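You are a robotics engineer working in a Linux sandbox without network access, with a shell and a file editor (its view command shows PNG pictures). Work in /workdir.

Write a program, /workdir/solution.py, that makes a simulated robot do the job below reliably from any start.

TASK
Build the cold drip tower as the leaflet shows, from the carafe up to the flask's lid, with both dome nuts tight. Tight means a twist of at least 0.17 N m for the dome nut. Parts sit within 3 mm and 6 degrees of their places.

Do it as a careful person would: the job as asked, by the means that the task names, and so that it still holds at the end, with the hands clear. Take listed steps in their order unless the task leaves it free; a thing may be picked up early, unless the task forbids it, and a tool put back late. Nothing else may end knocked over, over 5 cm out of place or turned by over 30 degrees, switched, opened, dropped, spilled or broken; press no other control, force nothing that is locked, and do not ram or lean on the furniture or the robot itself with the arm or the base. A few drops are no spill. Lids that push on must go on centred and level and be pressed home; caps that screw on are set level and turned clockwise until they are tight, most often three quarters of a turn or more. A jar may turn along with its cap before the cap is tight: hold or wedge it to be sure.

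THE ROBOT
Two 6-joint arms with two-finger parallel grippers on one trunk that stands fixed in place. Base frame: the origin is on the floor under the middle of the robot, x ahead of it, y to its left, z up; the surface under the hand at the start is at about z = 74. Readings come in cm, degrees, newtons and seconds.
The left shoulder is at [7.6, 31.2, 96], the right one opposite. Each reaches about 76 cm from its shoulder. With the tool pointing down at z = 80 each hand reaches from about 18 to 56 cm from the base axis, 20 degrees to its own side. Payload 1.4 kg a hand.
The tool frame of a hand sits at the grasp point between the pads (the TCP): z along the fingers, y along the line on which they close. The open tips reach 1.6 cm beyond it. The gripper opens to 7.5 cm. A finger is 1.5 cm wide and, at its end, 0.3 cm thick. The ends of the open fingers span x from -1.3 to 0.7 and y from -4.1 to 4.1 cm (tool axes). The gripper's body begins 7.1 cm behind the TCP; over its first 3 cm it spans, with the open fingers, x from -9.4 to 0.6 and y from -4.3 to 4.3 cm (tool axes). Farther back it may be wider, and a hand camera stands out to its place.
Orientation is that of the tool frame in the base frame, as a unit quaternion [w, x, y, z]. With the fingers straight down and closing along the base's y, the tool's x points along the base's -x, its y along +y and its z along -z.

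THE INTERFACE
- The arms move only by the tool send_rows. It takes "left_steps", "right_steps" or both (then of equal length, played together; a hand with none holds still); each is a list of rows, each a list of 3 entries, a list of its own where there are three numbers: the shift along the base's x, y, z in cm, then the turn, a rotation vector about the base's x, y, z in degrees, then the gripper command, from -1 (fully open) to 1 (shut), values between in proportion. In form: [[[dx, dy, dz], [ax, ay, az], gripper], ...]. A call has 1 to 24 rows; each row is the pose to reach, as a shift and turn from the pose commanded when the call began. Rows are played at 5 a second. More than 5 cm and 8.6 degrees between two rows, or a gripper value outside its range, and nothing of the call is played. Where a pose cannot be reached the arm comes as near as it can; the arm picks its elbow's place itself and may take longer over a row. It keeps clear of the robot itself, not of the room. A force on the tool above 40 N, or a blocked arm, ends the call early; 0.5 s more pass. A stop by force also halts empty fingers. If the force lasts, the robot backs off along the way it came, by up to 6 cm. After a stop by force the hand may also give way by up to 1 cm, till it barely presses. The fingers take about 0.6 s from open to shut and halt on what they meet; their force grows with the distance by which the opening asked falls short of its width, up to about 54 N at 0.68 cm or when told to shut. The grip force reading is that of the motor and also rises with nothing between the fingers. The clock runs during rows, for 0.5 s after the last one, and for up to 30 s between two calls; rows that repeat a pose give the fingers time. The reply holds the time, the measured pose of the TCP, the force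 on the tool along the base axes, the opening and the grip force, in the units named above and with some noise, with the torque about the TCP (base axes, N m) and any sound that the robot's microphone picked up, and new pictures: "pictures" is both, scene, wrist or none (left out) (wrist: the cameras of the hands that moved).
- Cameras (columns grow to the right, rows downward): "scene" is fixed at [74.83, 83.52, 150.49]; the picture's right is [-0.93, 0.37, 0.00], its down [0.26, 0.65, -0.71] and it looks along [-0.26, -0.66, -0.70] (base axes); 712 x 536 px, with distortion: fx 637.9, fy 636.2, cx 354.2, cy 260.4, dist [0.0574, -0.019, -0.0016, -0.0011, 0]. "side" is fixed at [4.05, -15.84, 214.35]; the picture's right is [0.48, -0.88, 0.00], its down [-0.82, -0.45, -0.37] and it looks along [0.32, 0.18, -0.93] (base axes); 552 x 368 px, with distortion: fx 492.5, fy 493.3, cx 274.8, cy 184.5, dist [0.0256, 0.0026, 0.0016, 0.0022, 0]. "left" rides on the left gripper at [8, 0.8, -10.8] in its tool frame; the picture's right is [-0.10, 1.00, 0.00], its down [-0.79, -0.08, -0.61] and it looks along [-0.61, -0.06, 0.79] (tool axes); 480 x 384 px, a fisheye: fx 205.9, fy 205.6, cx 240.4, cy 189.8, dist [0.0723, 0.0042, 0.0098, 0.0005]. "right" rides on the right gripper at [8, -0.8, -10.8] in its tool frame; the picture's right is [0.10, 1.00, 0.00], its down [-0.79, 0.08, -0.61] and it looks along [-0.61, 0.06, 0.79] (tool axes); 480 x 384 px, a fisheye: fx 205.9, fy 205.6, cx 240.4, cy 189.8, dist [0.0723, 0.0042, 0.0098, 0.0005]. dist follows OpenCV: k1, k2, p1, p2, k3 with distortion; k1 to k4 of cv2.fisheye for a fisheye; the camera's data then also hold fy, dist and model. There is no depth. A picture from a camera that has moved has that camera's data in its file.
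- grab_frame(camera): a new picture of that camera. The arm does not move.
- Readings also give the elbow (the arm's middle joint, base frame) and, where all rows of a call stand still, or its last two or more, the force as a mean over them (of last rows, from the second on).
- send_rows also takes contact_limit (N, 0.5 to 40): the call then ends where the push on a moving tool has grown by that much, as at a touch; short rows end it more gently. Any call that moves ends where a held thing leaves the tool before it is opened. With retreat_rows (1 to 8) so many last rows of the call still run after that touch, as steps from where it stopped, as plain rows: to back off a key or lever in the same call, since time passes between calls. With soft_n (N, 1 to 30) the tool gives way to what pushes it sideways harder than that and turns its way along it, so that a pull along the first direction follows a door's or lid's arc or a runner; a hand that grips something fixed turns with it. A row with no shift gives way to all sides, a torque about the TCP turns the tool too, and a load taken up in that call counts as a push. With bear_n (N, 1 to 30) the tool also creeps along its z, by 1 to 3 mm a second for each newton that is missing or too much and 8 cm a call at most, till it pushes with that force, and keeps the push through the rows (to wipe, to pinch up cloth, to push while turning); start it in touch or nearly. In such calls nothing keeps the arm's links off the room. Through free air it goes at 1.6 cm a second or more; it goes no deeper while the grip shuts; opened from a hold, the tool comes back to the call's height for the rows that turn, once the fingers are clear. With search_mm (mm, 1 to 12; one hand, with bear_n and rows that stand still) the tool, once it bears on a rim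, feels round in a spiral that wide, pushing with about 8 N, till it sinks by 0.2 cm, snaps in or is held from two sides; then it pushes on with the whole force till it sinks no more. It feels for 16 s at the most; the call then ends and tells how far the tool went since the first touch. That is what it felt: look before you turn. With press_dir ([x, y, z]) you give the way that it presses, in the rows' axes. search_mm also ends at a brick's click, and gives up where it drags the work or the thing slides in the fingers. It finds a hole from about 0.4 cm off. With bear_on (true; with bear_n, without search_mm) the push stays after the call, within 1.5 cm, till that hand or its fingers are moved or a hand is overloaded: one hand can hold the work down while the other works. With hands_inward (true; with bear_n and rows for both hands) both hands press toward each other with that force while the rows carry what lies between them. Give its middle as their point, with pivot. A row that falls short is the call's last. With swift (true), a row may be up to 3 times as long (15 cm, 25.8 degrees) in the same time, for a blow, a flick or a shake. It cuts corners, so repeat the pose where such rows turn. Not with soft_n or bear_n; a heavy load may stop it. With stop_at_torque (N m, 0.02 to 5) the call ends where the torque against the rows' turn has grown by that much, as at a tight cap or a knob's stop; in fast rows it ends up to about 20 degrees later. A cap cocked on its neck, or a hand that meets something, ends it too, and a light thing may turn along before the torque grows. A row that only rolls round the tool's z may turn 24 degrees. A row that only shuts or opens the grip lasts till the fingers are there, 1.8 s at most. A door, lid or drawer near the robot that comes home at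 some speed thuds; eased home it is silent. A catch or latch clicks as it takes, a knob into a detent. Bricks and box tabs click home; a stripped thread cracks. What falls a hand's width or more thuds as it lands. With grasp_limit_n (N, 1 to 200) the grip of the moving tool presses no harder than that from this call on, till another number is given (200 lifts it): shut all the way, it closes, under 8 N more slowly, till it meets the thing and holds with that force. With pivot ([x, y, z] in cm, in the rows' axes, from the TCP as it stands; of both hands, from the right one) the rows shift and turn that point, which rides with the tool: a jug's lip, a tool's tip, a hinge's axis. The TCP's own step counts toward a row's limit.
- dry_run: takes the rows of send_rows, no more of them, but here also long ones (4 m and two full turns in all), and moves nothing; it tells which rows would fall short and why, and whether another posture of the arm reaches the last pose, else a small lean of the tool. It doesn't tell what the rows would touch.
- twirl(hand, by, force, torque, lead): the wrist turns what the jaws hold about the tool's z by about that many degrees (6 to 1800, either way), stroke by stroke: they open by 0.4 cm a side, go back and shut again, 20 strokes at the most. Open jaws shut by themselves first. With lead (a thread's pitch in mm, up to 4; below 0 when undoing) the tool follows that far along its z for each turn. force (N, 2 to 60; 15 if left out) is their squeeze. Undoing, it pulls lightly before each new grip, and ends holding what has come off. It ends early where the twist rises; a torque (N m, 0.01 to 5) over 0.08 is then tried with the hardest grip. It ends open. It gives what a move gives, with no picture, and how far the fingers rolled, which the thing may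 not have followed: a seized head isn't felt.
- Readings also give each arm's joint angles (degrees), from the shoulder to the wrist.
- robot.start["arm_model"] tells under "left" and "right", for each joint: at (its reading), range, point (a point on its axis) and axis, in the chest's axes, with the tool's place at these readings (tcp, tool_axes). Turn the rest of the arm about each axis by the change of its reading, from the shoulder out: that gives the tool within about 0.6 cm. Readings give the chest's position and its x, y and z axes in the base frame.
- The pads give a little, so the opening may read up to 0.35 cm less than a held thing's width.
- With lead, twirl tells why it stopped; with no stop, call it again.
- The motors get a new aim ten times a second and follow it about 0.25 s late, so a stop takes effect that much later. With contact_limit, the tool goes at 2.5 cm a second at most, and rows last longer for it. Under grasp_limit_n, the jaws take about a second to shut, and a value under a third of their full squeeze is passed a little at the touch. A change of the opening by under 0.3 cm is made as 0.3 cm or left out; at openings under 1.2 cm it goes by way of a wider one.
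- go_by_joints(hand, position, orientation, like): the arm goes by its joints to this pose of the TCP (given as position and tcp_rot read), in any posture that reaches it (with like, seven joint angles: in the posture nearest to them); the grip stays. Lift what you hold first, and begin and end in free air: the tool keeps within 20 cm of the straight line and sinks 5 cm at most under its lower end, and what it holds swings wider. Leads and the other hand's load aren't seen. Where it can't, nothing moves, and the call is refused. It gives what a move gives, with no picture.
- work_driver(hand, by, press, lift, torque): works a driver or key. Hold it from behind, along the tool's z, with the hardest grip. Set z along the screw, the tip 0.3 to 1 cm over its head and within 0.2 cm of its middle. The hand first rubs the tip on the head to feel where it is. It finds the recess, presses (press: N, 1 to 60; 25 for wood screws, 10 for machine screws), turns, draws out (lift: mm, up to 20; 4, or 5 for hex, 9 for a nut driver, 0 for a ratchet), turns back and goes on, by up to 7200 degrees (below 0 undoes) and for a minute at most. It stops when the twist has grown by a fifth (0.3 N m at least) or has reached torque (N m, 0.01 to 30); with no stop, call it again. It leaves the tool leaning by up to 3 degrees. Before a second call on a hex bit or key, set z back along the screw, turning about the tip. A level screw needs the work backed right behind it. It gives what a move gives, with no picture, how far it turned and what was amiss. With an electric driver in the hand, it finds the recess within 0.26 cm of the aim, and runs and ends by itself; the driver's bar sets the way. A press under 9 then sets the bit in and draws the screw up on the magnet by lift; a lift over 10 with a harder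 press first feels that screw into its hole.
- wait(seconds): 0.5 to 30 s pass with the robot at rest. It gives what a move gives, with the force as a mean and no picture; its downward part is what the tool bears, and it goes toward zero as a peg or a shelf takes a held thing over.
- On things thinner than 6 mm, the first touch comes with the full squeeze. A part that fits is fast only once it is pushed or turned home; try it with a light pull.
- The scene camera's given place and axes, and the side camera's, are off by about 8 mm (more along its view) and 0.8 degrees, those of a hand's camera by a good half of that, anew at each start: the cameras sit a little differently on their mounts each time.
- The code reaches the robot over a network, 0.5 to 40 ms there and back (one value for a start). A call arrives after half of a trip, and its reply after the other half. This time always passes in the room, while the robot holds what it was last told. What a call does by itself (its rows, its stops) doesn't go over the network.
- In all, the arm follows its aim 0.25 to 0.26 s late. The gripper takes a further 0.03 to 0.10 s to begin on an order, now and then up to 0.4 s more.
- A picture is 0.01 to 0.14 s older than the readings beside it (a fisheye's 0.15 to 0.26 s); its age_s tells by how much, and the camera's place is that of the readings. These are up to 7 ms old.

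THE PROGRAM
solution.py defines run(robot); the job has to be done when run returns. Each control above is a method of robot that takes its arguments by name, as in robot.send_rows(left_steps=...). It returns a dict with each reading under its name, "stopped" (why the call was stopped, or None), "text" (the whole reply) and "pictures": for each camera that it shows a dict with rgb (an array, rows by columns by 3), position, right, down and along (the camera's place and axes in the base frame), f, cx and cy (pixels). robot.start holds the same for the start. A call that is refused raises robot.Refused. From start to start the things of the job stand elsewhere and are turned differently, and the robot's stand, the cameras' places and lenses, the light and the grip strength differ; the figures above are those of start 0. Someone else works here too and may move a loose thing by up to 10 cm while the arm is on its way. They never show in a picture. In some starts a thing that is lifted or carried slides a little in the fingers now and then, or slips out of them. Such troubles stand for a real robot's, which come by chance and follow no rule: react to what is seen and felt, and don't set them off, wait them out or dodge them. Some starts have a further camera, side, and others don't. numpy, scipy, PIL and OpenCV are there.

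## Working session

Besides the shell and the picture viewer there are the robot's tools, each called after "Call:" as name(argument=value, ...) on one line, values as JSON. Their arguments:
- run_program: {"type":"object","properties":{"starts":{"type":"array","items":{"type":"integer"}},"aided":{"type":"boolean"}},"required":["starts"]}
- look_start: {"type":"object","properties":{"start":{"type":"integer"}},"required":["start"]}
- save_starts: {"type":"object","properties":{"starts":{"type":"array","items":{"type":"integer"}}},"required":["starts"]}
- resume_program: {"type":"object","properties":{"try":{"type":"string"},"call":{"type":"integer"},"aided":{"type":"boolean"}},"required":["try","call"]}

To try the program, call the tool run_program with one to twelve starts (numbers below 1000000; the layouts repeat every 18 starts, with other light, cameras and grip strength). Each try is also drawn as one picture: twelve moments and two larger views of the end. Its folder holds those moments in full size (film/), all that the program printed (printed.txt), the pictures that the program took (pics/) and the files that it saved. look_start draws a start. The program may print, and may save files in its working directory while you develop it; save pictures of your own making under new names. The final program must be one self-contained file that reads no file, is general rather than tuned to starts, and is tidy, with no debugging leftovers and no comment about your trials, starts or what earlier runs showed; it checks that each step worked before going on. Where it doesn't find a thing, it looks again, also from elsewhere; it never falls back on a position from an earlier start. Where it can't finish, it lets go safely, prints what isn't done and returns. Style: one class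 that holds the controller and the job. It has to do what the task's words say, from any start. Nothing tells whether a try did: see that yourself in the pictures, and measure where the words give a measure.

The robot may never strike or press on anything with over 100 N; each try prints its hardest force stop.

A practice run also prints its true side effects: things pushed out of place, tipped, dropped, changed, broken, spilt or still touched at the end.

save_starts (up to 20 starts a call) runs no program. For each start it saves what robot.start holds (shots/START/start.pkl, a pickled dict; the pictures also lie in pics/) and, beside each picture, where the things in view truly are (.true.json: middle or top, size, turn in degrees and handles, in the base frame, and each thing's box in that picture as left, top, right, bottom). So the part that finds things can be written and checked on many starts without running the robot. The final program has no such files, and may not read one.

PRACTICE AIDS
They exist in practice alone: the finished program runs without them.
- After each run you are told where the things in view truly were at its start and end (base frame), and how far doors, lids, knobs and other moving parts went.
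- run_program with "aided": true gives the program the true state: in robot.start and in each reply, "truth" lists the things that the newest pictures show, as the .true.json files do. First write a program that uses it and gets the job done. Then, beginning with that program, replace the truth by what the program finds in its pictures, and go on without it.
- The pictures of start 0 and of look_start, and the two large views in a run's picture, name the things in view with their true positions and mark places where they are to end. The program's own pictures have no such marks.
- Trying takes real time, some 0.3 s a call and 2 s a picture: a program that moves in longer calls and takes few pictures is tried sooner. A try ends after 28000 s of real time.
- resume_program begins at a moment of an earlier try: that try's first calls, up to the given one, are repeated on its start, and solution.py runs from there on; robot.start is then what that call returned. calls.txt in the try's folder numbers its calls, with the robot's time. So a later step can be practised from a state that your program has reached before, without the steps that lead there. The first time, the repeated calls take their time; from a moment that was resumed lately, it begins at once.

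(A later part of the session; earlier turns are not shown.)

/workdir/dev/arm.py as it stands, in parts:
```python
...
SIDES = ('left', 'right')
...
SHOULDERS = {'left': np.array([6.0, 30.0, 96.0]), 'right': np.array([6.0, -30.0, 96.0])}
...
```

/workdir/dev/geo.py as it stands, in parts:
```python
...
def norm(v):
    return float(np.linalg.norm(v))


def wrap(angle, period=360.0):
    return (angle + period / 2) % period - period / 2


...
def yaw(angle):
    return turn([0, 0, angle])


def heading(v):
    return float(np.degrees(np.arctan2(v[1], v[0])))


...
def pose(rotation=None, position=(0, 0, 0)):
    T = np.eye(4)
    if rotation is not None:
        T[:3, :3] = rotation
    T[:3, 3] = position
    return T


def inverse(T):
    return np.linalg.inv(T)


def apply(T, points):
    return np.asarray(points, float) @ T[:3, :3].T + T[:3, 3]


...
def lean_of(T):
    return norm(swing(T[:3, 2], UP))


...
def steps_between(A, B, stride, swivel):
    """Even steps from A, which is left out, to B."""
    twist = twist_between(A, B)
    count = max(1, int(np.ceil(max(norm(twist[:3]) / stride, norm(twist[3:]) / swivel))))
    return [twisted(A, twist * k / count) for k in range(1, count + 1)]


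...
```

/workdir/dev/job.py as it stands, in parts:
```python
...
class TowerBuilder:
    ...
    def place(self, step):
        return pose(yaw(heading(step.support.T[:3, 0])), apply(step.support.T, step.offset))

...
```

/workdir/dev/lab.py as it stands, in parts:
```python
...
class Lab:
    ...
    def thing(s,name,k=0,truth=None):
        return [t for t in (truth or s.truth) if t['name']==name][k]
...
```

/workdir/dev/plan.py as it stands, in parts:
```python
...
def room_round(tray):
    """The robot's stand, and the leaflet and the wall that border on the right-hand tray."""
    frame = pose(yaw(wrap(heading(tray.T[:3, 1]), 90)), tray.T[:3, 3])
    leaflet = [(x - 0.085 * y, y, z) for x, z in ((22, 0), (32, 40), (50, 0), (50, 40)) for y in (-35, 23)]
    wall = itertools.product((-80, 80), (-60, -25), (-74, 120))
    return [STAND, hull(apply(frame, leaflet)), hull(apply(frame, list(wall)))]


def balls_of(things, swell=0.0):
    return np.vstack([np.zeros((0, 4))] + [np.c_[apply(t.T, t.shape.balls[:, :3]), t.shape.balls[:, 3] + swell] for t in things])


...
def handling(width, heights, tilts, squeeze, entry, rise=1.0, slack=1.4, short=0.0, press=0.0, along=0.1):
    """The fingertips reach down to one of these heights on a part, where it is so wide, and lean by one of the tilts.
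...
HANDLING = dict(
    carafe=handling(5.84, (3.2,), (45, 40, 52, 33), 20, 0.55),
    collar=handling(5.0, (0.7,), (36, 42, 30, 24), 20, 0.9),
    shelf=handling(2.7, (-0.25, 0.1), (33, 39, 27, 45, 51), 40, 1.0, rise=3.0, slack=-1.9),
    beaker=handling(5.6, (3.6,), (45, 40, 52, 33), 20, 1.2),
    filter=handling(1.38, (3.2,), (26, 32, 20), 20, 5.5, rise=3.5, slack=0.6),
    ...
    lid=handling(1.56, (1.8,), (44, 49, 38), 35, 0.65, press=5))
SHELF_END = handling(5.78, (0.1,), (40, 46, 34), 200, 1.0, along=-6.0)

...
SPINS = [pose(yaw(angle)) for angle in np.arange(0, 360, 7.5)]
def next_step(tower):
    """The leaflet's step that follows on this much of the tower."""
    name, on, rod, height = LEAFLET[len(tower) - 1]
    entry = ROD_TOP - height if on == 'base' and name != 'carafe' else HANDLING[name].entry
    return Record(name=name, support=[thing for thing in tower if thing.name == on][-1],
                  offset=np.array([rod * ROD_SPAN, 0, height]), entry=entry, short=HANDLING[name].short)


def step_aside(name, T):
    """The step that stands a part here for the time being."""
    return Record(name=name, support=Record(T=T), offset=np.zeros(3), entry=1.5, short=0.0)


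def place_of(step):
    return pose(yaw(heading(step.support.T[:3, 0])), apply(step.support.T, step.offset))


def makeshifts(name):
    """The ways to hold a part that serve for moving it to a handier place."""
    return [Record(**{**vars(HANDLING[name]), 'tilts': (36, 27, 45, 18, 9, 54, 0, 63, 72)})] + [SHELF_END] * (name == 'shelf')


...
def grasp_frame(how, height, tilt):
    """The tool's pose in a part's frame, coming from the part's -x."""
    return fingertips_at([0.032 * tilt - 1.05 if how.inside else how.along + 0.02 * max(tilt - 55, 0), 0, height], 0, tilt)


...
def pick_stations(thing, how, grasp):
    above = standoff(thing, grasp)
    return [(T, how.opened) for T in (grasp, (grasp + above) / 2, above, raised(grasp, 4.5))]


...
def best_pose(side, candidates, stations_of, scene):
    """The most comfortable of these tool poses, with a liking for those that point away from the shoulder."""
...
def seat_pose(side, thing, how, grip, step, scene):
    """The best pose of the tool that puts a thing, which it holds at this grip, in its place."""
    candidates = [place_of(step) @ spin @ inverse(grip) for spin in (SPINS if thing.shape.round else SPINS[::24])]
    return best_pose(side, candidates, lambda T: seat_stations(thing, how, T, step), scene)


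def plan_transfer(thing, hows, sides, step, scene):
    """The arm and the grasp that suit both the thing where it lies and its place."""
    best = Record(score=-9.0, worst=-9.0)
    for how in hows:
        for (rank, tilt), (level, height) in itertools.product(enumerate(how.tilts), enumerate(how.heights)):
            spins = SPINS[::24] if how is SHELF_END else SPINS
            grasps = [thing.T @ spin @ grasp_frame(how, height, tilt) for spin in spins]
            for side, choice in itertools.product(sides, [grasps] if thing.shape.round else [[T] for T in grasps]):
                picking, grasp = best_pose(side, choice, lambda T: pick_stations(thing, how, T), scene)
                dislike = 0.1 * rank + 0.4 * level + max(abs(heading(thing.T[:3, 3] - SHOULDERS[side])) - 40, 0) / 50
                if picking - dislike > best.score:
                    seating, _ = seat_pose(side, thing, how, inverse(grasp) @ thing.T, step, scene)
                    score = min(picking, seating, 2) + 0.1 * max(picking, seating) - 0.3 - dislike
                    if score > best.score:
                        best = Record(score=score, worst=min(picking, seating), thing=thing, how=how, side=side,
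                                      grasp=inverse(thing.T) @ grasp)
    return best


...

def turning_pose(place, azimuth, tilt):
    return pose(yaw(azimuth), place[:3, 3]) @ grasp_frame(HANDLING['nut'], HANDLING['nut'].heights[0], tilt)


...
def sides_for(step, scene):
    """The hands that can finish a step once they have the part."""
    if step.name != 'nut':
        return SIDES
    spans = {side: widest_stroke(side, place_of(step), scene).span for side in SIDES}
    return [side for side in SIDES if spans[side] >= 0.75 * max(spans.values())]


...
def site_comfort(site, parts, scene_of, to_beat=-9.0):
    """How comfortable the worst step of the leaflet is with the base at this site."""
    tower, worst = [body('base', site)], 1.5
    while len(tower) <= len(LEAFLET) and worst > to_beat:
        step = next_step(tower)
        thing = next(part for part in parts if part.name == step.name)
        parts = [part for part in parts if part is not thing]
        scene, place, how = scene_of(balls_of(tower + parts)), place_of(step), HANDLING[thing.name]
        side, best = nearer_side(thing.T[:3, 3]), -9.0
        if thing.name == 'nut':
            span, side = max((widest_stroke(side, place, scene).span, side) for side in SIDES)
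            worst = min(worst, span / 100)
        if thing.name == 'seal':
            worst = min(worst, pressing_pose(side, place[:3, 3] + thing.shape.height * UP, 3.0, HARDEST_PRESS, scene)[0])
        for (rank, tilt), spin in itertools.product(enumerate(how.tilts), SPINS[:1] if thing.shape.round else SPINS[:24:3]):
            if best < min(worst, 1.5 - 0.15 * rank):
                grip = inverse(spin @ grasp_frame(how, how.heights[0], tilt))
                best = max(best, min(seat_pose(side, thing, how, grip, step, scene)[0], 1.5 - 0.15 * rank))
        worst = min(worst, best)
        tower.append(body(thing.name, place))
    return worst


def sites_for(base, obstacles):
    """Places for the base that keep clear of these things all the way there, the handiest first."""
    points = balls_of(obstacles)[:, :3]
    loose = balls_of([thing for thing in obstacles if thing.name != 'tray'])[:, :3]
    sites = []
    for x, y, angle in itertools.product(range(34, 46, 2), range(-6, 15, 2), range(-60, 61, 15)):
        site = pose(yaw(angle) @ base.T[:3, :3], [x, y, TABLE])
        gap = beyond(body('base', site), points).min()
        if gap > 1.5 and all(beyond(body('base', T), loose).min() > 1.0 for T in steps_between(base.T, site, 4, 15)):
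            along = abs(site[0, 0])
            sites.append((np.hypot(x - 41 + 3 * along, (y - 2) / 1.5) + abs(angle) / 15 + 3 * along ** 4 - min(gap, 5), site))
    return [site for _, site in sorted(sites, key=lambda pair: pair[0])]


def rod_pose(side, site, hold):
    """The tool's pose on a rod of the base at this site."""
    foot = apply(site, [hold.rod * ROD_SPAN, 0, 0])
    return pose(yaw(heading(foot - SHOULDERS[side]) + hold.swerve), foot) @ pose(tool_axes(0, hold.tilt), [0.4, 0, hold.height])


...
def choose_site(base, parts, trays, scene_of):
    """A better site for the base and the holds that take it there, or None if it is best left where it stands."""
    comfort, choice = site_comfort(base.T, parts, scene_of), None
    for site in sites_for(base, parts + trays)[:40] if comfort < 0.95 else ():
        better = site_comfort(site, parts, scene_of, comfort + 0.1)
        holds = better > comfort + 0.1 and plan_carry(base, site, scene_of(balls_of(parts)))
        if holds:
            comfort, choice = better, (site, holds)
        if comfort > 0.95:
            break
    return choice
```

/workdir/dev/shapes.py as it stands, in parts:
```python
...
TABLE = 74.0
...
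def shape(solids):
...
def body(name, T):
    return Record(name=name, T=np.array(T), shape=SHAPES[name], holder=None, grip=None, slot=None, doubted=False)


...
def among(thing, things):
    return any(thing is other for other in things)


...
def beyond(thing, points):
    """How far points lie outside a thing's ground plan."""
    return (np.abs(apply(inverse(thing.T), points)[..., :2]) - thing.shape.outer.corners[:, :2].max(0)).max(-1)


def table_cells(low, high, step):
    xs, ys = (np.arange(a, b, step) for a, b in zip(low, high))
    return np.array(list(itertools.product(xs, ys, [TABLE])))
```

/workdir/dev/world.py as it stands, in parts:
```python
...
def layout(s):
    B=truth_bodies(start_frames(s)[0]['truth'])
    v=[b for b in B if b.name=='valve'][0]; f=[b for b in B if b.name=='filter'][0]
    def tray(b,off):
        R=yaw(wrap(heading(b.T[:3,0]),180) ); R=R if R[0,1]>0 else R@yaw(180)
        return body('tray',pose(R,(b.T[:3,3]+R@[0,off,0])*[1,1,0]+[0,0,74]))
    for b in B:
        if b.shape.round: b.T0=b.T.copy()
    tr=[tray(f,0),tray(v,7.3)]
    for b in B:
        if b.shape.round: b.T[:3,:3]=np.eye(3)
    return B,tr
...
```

View /workdir/v/s.png

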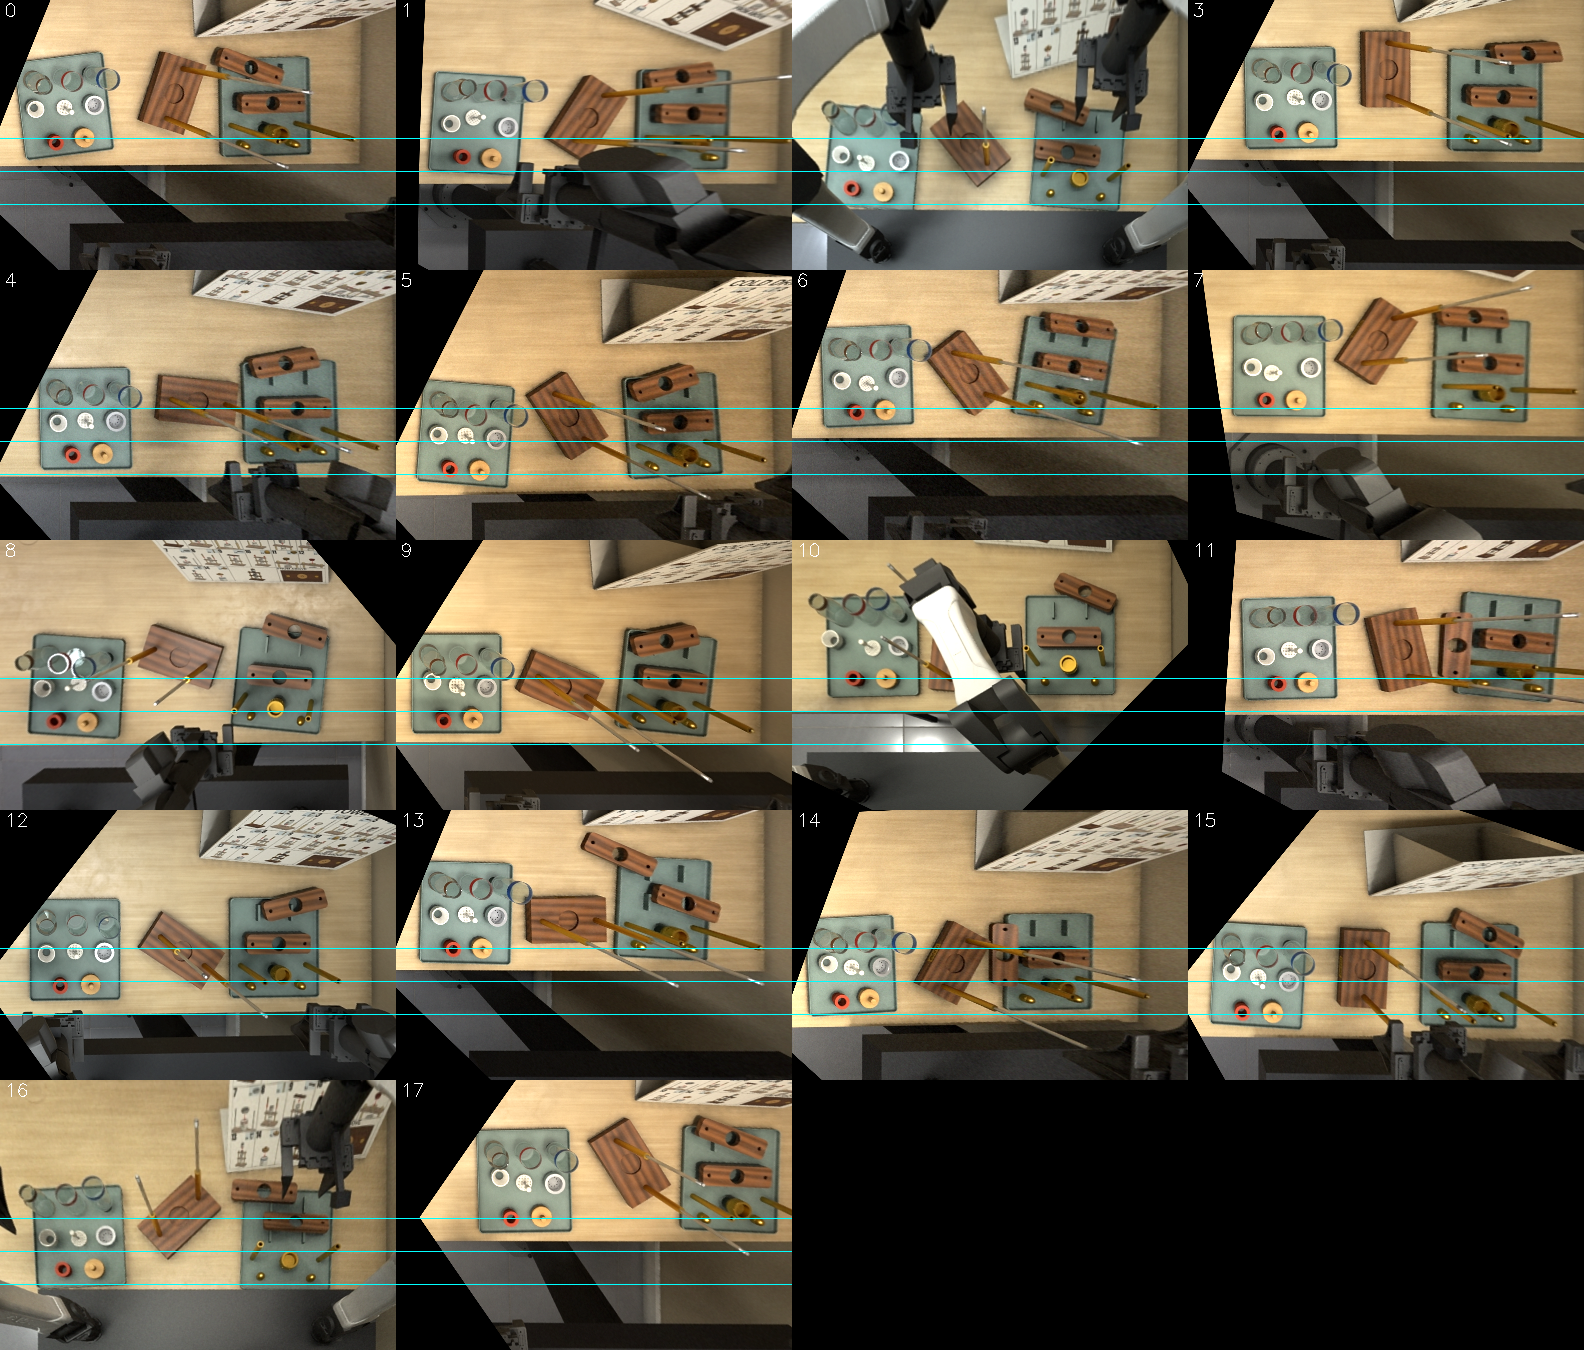

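```bash
cd /workdir/dev && python3 - <<'EOF'
p=open('plan.py').read()
a=p.index('def plan_transfer'); b=p.index('def turning_pose')
p=p[:a]+'''def grasps_on(thing, hows, sides, scene):
    """The ways in which these hands can take a thing where it lies, the best first."""
    options = []
    for how, side in itertools.product(hows, sides):
        across = max(abs(heading(thing.T[:3, 3] - SHOULDERS[side])) - 40, 0) / 50
        for (rank, tilt), (level, height) in itertools.product(enumerate(how.tilts), enumerate(how.heights)):
            grasps = [thing.T @ spin @ grasp_frame(how, height, tilt) for spin in (SPINS[::24] if how is SHELF_END else SPINS)]
            for choice in [grasps] if thing.shape.round else [[T] for T in grasps]:
                picking, T = best_pose(side, choice, lambda T: pick_stations(thing, how, T), scene)
                if picking > 0:
                    options.append(Record(thing=thing, how=how, side=side, grasp=inverse(thing.T) @ T, picking=picking,
                                          dislike=0.1 * rank + 0.4 * level + across))
    return sorted(options, key=lambda option: option.dislike - min(option.picking, 2))


def plan_transfer(options, step, scene):
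    """The one of these grasps that best suits both the thing where it lies and its place."""
    best = Record(score=-9.0, worst=-9.0)
    for option in options:
        if min(option.picking, 2) - option.dislike > best.score:
            seating, _ = seat_pose(option.side, option.thing, option.how, inverse(option.grasp), step, scene)
            worst = min(option.picking, seating)
            score = min(worst, 2) + 0.1 * max(option.picking, seating) - 0.3 - option.dislike * np.clip(worst, 0.2, 1)
            if score > best.score:
                best = Record(score=score, worst=worst, **vars(option))
    return best


def on_table(corners, trays):
    """Whether these points lie over the table for certain: no nearer than the trays, and no farther out."""
    known = np.vstack([apply(tray.T, tray.shape.outer.corners) for tray in trays])
    return (corners[:, :2] > known[:, :2].min(0)).all() and corners[:, 1].max() < known[:, 1].max()


def spots_for(thing, others, trays, vacated):
    """Free places where a part can stand for a while, the handiest first."""
    if thing.name in ('valve', 'flask'):
        return [home for name, home in vacated if name == thing.name]
    spots = [home for name, home in vacated if name not in ('valve', 'flask') and (name == 'shelf') == (thing.name == 'shelf')]
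    for cell, angle in itertools.product(table_cells((26, -24), (64, 44), 3), [0] if thing.shape.round else range(0, 180, 30)):
        corners = apply(pose(yaw(angle), cell), thing.shape.outer.corners)
        if on_table(corners - [2, 0, 0], trays) and min(beyond(tray, corners).min() for tray in trays) > 1:
            spots.append(pose(yaw(angle), cell))
    points = balls_of(others)[:, :3]
    gaps = [beyond(body(thing.name, T), points).min() for T in spots]
    costs = [norm((T[:2, 3] - [42, 0]) * [1, 0.3]) - 2 * min(gap, 6) - 5 * (T[2, 3] > TABLE + 0.2) for T, gap in zip(spots, gaps)]
    return [spots[k] for k in np.argsort(costs) if gaps[k] > 1.5]


def plan_relay(options, spots, sides, step, scene):
    """The grasp and the spot by which a part gets to where it can be taken for its step."""
    best, tries = Record(worst=0.0, aside=None), 0
    for spot in spots[:150]:
        aside = step_aside(step.name, spot)
        first = plan_transfer(options[:12], aside, scene)
        if first.worst > best.worst + 0.1:
            onward = grasps_on(body(step.name, spot), [HANDLING[step.name]], sides, scene)
            worst, tries = min(first.worst, plan_transfer(onward, step, scene).worst), tries + 1
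            best = max(best, Record(**{**vars(first), 'worst': worst, 'aside': aside}), key=lambda plan: plan.worst)
        if best.worst > 1 or tries == 12:
            break
    return best


'''+p[b:]
p=p.replace("'tilts': (36, 27, 45, 18, 9, 54, 0, 63, 72)","'tilts': (36, 27, 45, 18, 9, 0, -6, -12, 54, 63, 72)")
p=p.replace("SHELF_END = handling(5.78, (0.1,), (40, 46, 34), 200, 1.0, along=-6.0)","SHELF_END = handling(5.78, (0.1, 0.4), (40, 46, 52, 58), 200, 1.0, along=-7.0)")
a=p.index('def sites_for'); b=p.index('def rod_pose')
p=p[:a]+'''def sites_for(base, parts, trays):
    """Places for the base that keep clear of the other things all the way there, the handiest first."""
    loose = balls_of(parts)[:, :3]
    points, sites = np.vstack([loose, balls_of(trays)[:, :3]]), []
    for cell, angle in itertools.product(table_cells((35, -6), (50, 15), 1.5), range(-90, 90, 10)):
        rotation = wrap(angle - heading(base.T[:3, 0]), 180)
        site = pose(yaw(rotation) @ base.T[:3, :3], cell)
        gap = on_table(apply(site, base.shape.outer.corners), trays) and beyond(body('base', site), points).min()
        if gap > 1.5:
            along = abs(site[0, 0])
            sites.append((np.hypot(cell[0] - 41 + 3 * along, (cell[1] - 2) / 1.5) + abs(rotation) / 20 - min(gap, 5), site))
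    for _, site in sorted(sites, key=lambda pair: pair[0]):
        if all(beyond(body('base', T), loose).min() > 1.0 for T in steps_between(base.T, site, 3, 10)):
            yield site


'''+p[b:]
p=p.replace("for site in sites_for(base, parts + trays)[:40] if comfort < 0.95 else ():","for site in itertools.islice(sites_for(base, parts, trays), 50 * (comfort < 0.85)):")
p=p.replace("""        worst = min(worst, best)
        tower.append""","""        if beyond(tower[0], apply(thing.T, thing.shape.outer.corners)).min() < 8:
            best = min(best, plan_transfer(grasps_on(thing, [how], SIDES, scene), step, scene).worst + 0.2)
        worst = min(worst, best)
        tower.append""")
open('plan.py','w').write(p)
EOF
cat > site3.py <<'EOF'
from world import *
from multiprocessing import Pool
def sc(room): return lambda balls: Record(balls=balls,room=room,errors={h:np.zeros(18) for h in SHOULDERS})
def f(s):
    B,tr=layout(s); room=room_round(tr[1]); base=[b for b in B if b.name=='base'][0]; t=time.time(); parts=[b for b in B if b is not base]; S=sc(room)
    out=f'{s:2d} {site_comfort(base.T,parts,S):4.1f} {base.T[:2,3]} {heading(base.T[:3,0]):.0f}'
    c=choose_site(base,parts,tr,S)
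    if c: base.T=c[0]; out+=f' -> {site_comfort(base.T,parts,S):4.1f} {base.T[:2,3]} {heading(base.T[:3,0]):.0f} '+' '.join(str(list(vars(h).values())) for h in c[1].values())
    out+=' %.0fs\n   '%(time.time()-t); tower=[base]; vac=[]
    while len(tower)<16:
        step=next_step(tower); c=[b for b in B if b.name==step.name and not among(b,tower)]
        def scene(b): return S(balls_of([o for o in B if o is not b]))
        sides=sides_for(step,scene(c[0])); P=[plan_transfer(grasps_on(b,[HANDLING[b.name]],sides,scene(b)),step,scene(b)) for b in c]; k=int(np.argmax([p.score for p in P])); p=P[k]; b=c[k]
        def show(p): return f'{p.side[0]}{180-lean_of(p.grasp):.0f}:{p.worst:.1f}' if p.worst>0 else '--'
        out+=f' {step.name[:2]} {show(p)}'
        if p.worst<.6:
            r=plan_relay(grasps_on(b,makeshifts(b.name),SIDES,scene(b)),spots_for(b,[o for o in B if o is not b],tr,vac),sides,step,scene(b))
            out+=f' [RELAY {show(r)} {r.aside and r.aside.support.T[:3,3]}]'
        vac.append((b.name,b.T)); b.T=place_of(step); tower.append(b)
    return out+' %.0fs'%(time.time()-t)
if __name__=='__main__':
    with Pool(2) as P: print('\n'.join(P.map(f,list(map(int,sys.argv[1:])) or range(18),1)))
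EOF
python3 - <<'EOF'
s=open('/workdir/dev/world.py').read()
s=s.replace("tr=[tray(f,0),tray(v,7.3)]","tr=[tray([b for b in B if b.name=='filter'][0],0),tray(v,7.3)]; tr[0].T[:3,:3]=yaw(90)")
open('/workdir/dev/world.py','w').write(s)
EOF
OMP_NUM_THREADS=1 python3 site3.py
```

```text
 0 -9.0 [52.6 10.1] -18 ->  1.1 [44.  6.] -0 [-1, 22, 64, 0] [1, 22, 72, 20] 8s
    ca l45:1.1 co l36:1.7 sh r39:2.4 be l45:1.5 fi l20:1.9 di l36:1.3 sp l45:1.2 sp r45:1.2 sh r39:2.1 nu l36:2.3 nu r36:2.3 va r40:2.3 se l38:3.0 fl l48:3.0 li l44:3.0 14s
 1  0.9 [44.9  5.9] -33 4s
    ca l45:1.0 co l36:1.3 sh r39:1.5 be l45:1.1 fi l26:1.1 di l36:1.2 sp r52:1.2 sp r45:1.2 sh r39:2.8 nu r42:2.2 nu r36:2.0 va r40:2.3 se l38:2.8 fl l48:3.0 li l44:2.5 10s
 2  1.0 [38.2  8. ] -140 5s
    ca l45:1.2 co l36:2.1 sh r45:1.5 be l45:1.9 fi l20:2.3 di l36:1.8 sp r45:1.2 sp r52:1.2 sh r33:2.2 nu r30:1.1 nu l36:0.6 [RELAY r180:1.0 [ 29.6 -13.9  74.4]] va r40:2.1 se l38:1.2 fl l48:3.0 li r49:2.0 14s
 3 -9.0 [62.8  3.7] 0 ->  1.2 [45.5  0. ] -90 [-1, 17, 80, -20] [1, 22, 80, 20] 6s
    ca l45:1.2 co l36:1.9 sh r33:2.2 be l45:1.7 fi l26:1.6 di l36:1.4 sp r45:1.2 sp r52:1.2 sh r39:2.5 nu r36:2.3 nu l36:2.3 va r40:2.4 se l38:3.0 fl l48:3.0 li l49:2.5 11s
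 4  1.2 [43.   4.6] 84 7s
    ca l45:1.2 co l36:2.0 sh r33:2.3 be l45:1.8 fi l20:2.2 di l36:1.6 sp r52:1.2 sp r45:1.2 sh r33:2.4 nu l36:2.3 nu r36:1.5 va r40:2.3 se l38:2.3 fl l48:3.0 li l44:1.4 14s
 5  0.9 [38.7 12.9] -148 5s
    ca l45:1.2 co l36:2.0 sh l33:1.9 be l45:1.8 fi l20:2.2 di l42:1.6 sp r45:1.2 sp r60:1.2 sh r39:2.2 nu r36:1.1 nu l42:1.1 va r40:2.2 se l44:1.8 fl l48:3.0 li l44:1.0 13s
 6 -9.0 [50.1 11.4] -142 ->  1.0 [44.  9.] -170 [-1, 17, 80, -20] [1, 17, 80, 0] 9s
    ca l45:1.1 co l36:1.7 sh r39:1.2 be l45:1.5 fi l20:1.9 di l36:1.4 sp r45:1.2 sp r60:1.2 sh r39:2.4 nu r36:2.3 nu l36:2.1 va r40:2.2 se l38:3.0 fl l48:3.0 li l44:3.0 16s
 7 -9.0 [62.3  8.3] 147 ->  1.1 [45.5  7.5] 90 [1, 17, 80, 0] [-1, 17, 80, 0] 4s
    ca l45:1.2 co l36:2.0 sh r39:1.6 be l45:1.8 fi l20:2.2 di l36:1.6 sp l45:1.2 sp r45:1.2 sh r45:2.1 nu l36:2.3 nu r36:2.3 va r40:2.3 se l38:3.0 fl l48:3.0 li l44:3.0 9s
 8  1.1 [46.7  6.1] -109 4s
    ca l45:1.3 co l36:2.2 sh l39:1.6 be l45:2.0 fi l20:2.0 di l36:1.7 sp r45:1.2 sp r60:1.2 sh r39:2.5 nu r30:1.9 nu l36:1.9 va r40:2.1 se l38:2.3 fl l48:3.0 li l44:2.1 11s
 9  0.3 [38.5 12.9] -113 ->  1.1 [41.  10.5] -100 [-1, 22, 64, 0] [1, 22, 64, 0] 10s
    ca l45:1.2 co l36:2.1 sh l33:2.3 be l45:1.9 fi l20:2.0 di l36:1.6 sp r45:1.2 sp r60:1.2 sh r39:2.4 nu r30:2.0 nu l36:1.9 va r40:2.2 se l38:2.5 fl l48:3.0 li l44:2.2 18s
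10 -0.1 [46.7 10.6] 175 ->  1.2 [41.   4.5] 90 [1, 17, 80, -20] [-1, 22, 64, 0] 11s
    ca l45:1.2 co l36:1.9 sh r33:2.3 be l45:1.7 fi l20:2.1 di l36:1.6 sp r52:1.2 sp r45:1.2 sh r33:2.8 nu l36:2.2 nu r36:2.3 va r40:2.4 se l38:3.0 fl l48:3.0 li l44:3.0 17s
11 -9.0 [49.3  2. ] 13 ->  1.1 [44.   4.5] 90 [1, 22, 64, 0] [-1, 17, 80, 0] 11s
    ca l45:1.2 co l36:1.9 sh r33:2.0 be l45:1.7 fi l20:2.1 di l36:1.6 sp r52:1.2 sp r45:1.2 sh r33:1.9 nu l36:2.3 nu r36:2.3 va r40:2.3 se l38:3.0 fl l48:3.0 li l44:3.0 17s
12  1.1 [39.5  4.7] -124 8s
    ca l45:1.3 co l36:2.2 sh r39:1.5 be l45:2.1 fi l20:2.1 di l36:1.7 sp r45:1.2 sp r52:1.2 sh r33:2.2 nu r30:1.9 nu l42:1.5 va r40:2.6 se l38:2.4 fl l48:3.0 li l44:2.2 15s
13 -9.0 [50.9 12.1] 92 ->  1.0 [44. 12.] 90 [1, 22, 64, 0] [-1, 17, 80, 0] 9s
    ca l45:1.2 co l36:2.0 sh r51:0.4 [RELAY -- None] be l45:1.8 fi l20:2.2 di l36:1.7 sp l45:1.2 sp r45:1.2 sh -- [RELAY -- None] nu l36:2.3 nu r36:2.3 va r46:2.3 se l38:3.0 fl l48:3.0 li l44:3.0 15s
14  1.0 [35.1 12.2] 151 5s
    ca l40:1.0 co l36:1.3 sh r33:2.2 be l45:1.1 fi l20:1.5 di l42:1.3 sp r45:1.2 sp r45:1.2 sh r33:2.5 nu r36:1.1 nu r42:0.9 va r40:2.3 se l38:1.8 fl l48:3.0 li l38:1.7 14s
15  1.1 [36.7 11.9] 177 3s
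    ca l45:1.1 co l36:1.6 sh r33:2.1 be l45:1.4 fi l20:1.8 di l36:1.3 sp r45:1.2 sp r52:1.2 sh r33:2.3 nu r36:1.0 nu l42:1.2 va r40:2.3 se l44:1.7 fl l48:3.0 li l44:1.2 11s
16  1.0 [39.9  7.9] 133 5s
    ca l45:1.0 co l36:1.5 sh r33:2.8 be l45:1.3 fi l26:1.3 di l36:1.2 sp r45:1.2 sp r45:1.2 sh r33:2.2 nu l42:0.5 [RELAY r6:0.9 [ 28.2 -14.1  74.4]] nu -- [RELAY r12:0.8 [ 28.2 -14.1  74.4]] va r40:2.1 se l38:1.0 fl l48:3.0 li l38:1.5 19s
17 -9.0 [58.4 -4. ] 32 ->  1.2 [45.5 -1.5] 90 [1, 17, 80, 0] [-1, 17, 80, 0] 7s
    ca l45:1.2 co l36:1.9 sh r33:2.4 be l45:1.7 fi l26:1.5 di l36:1.5 sp r45:1.2 sp r45:1.2 sh r33:2.2 nu l42:2.2 nu r36:2.3 va r40:2.3 se l38:3.0 fl l48:3.0 li l49:2.5 12s
```

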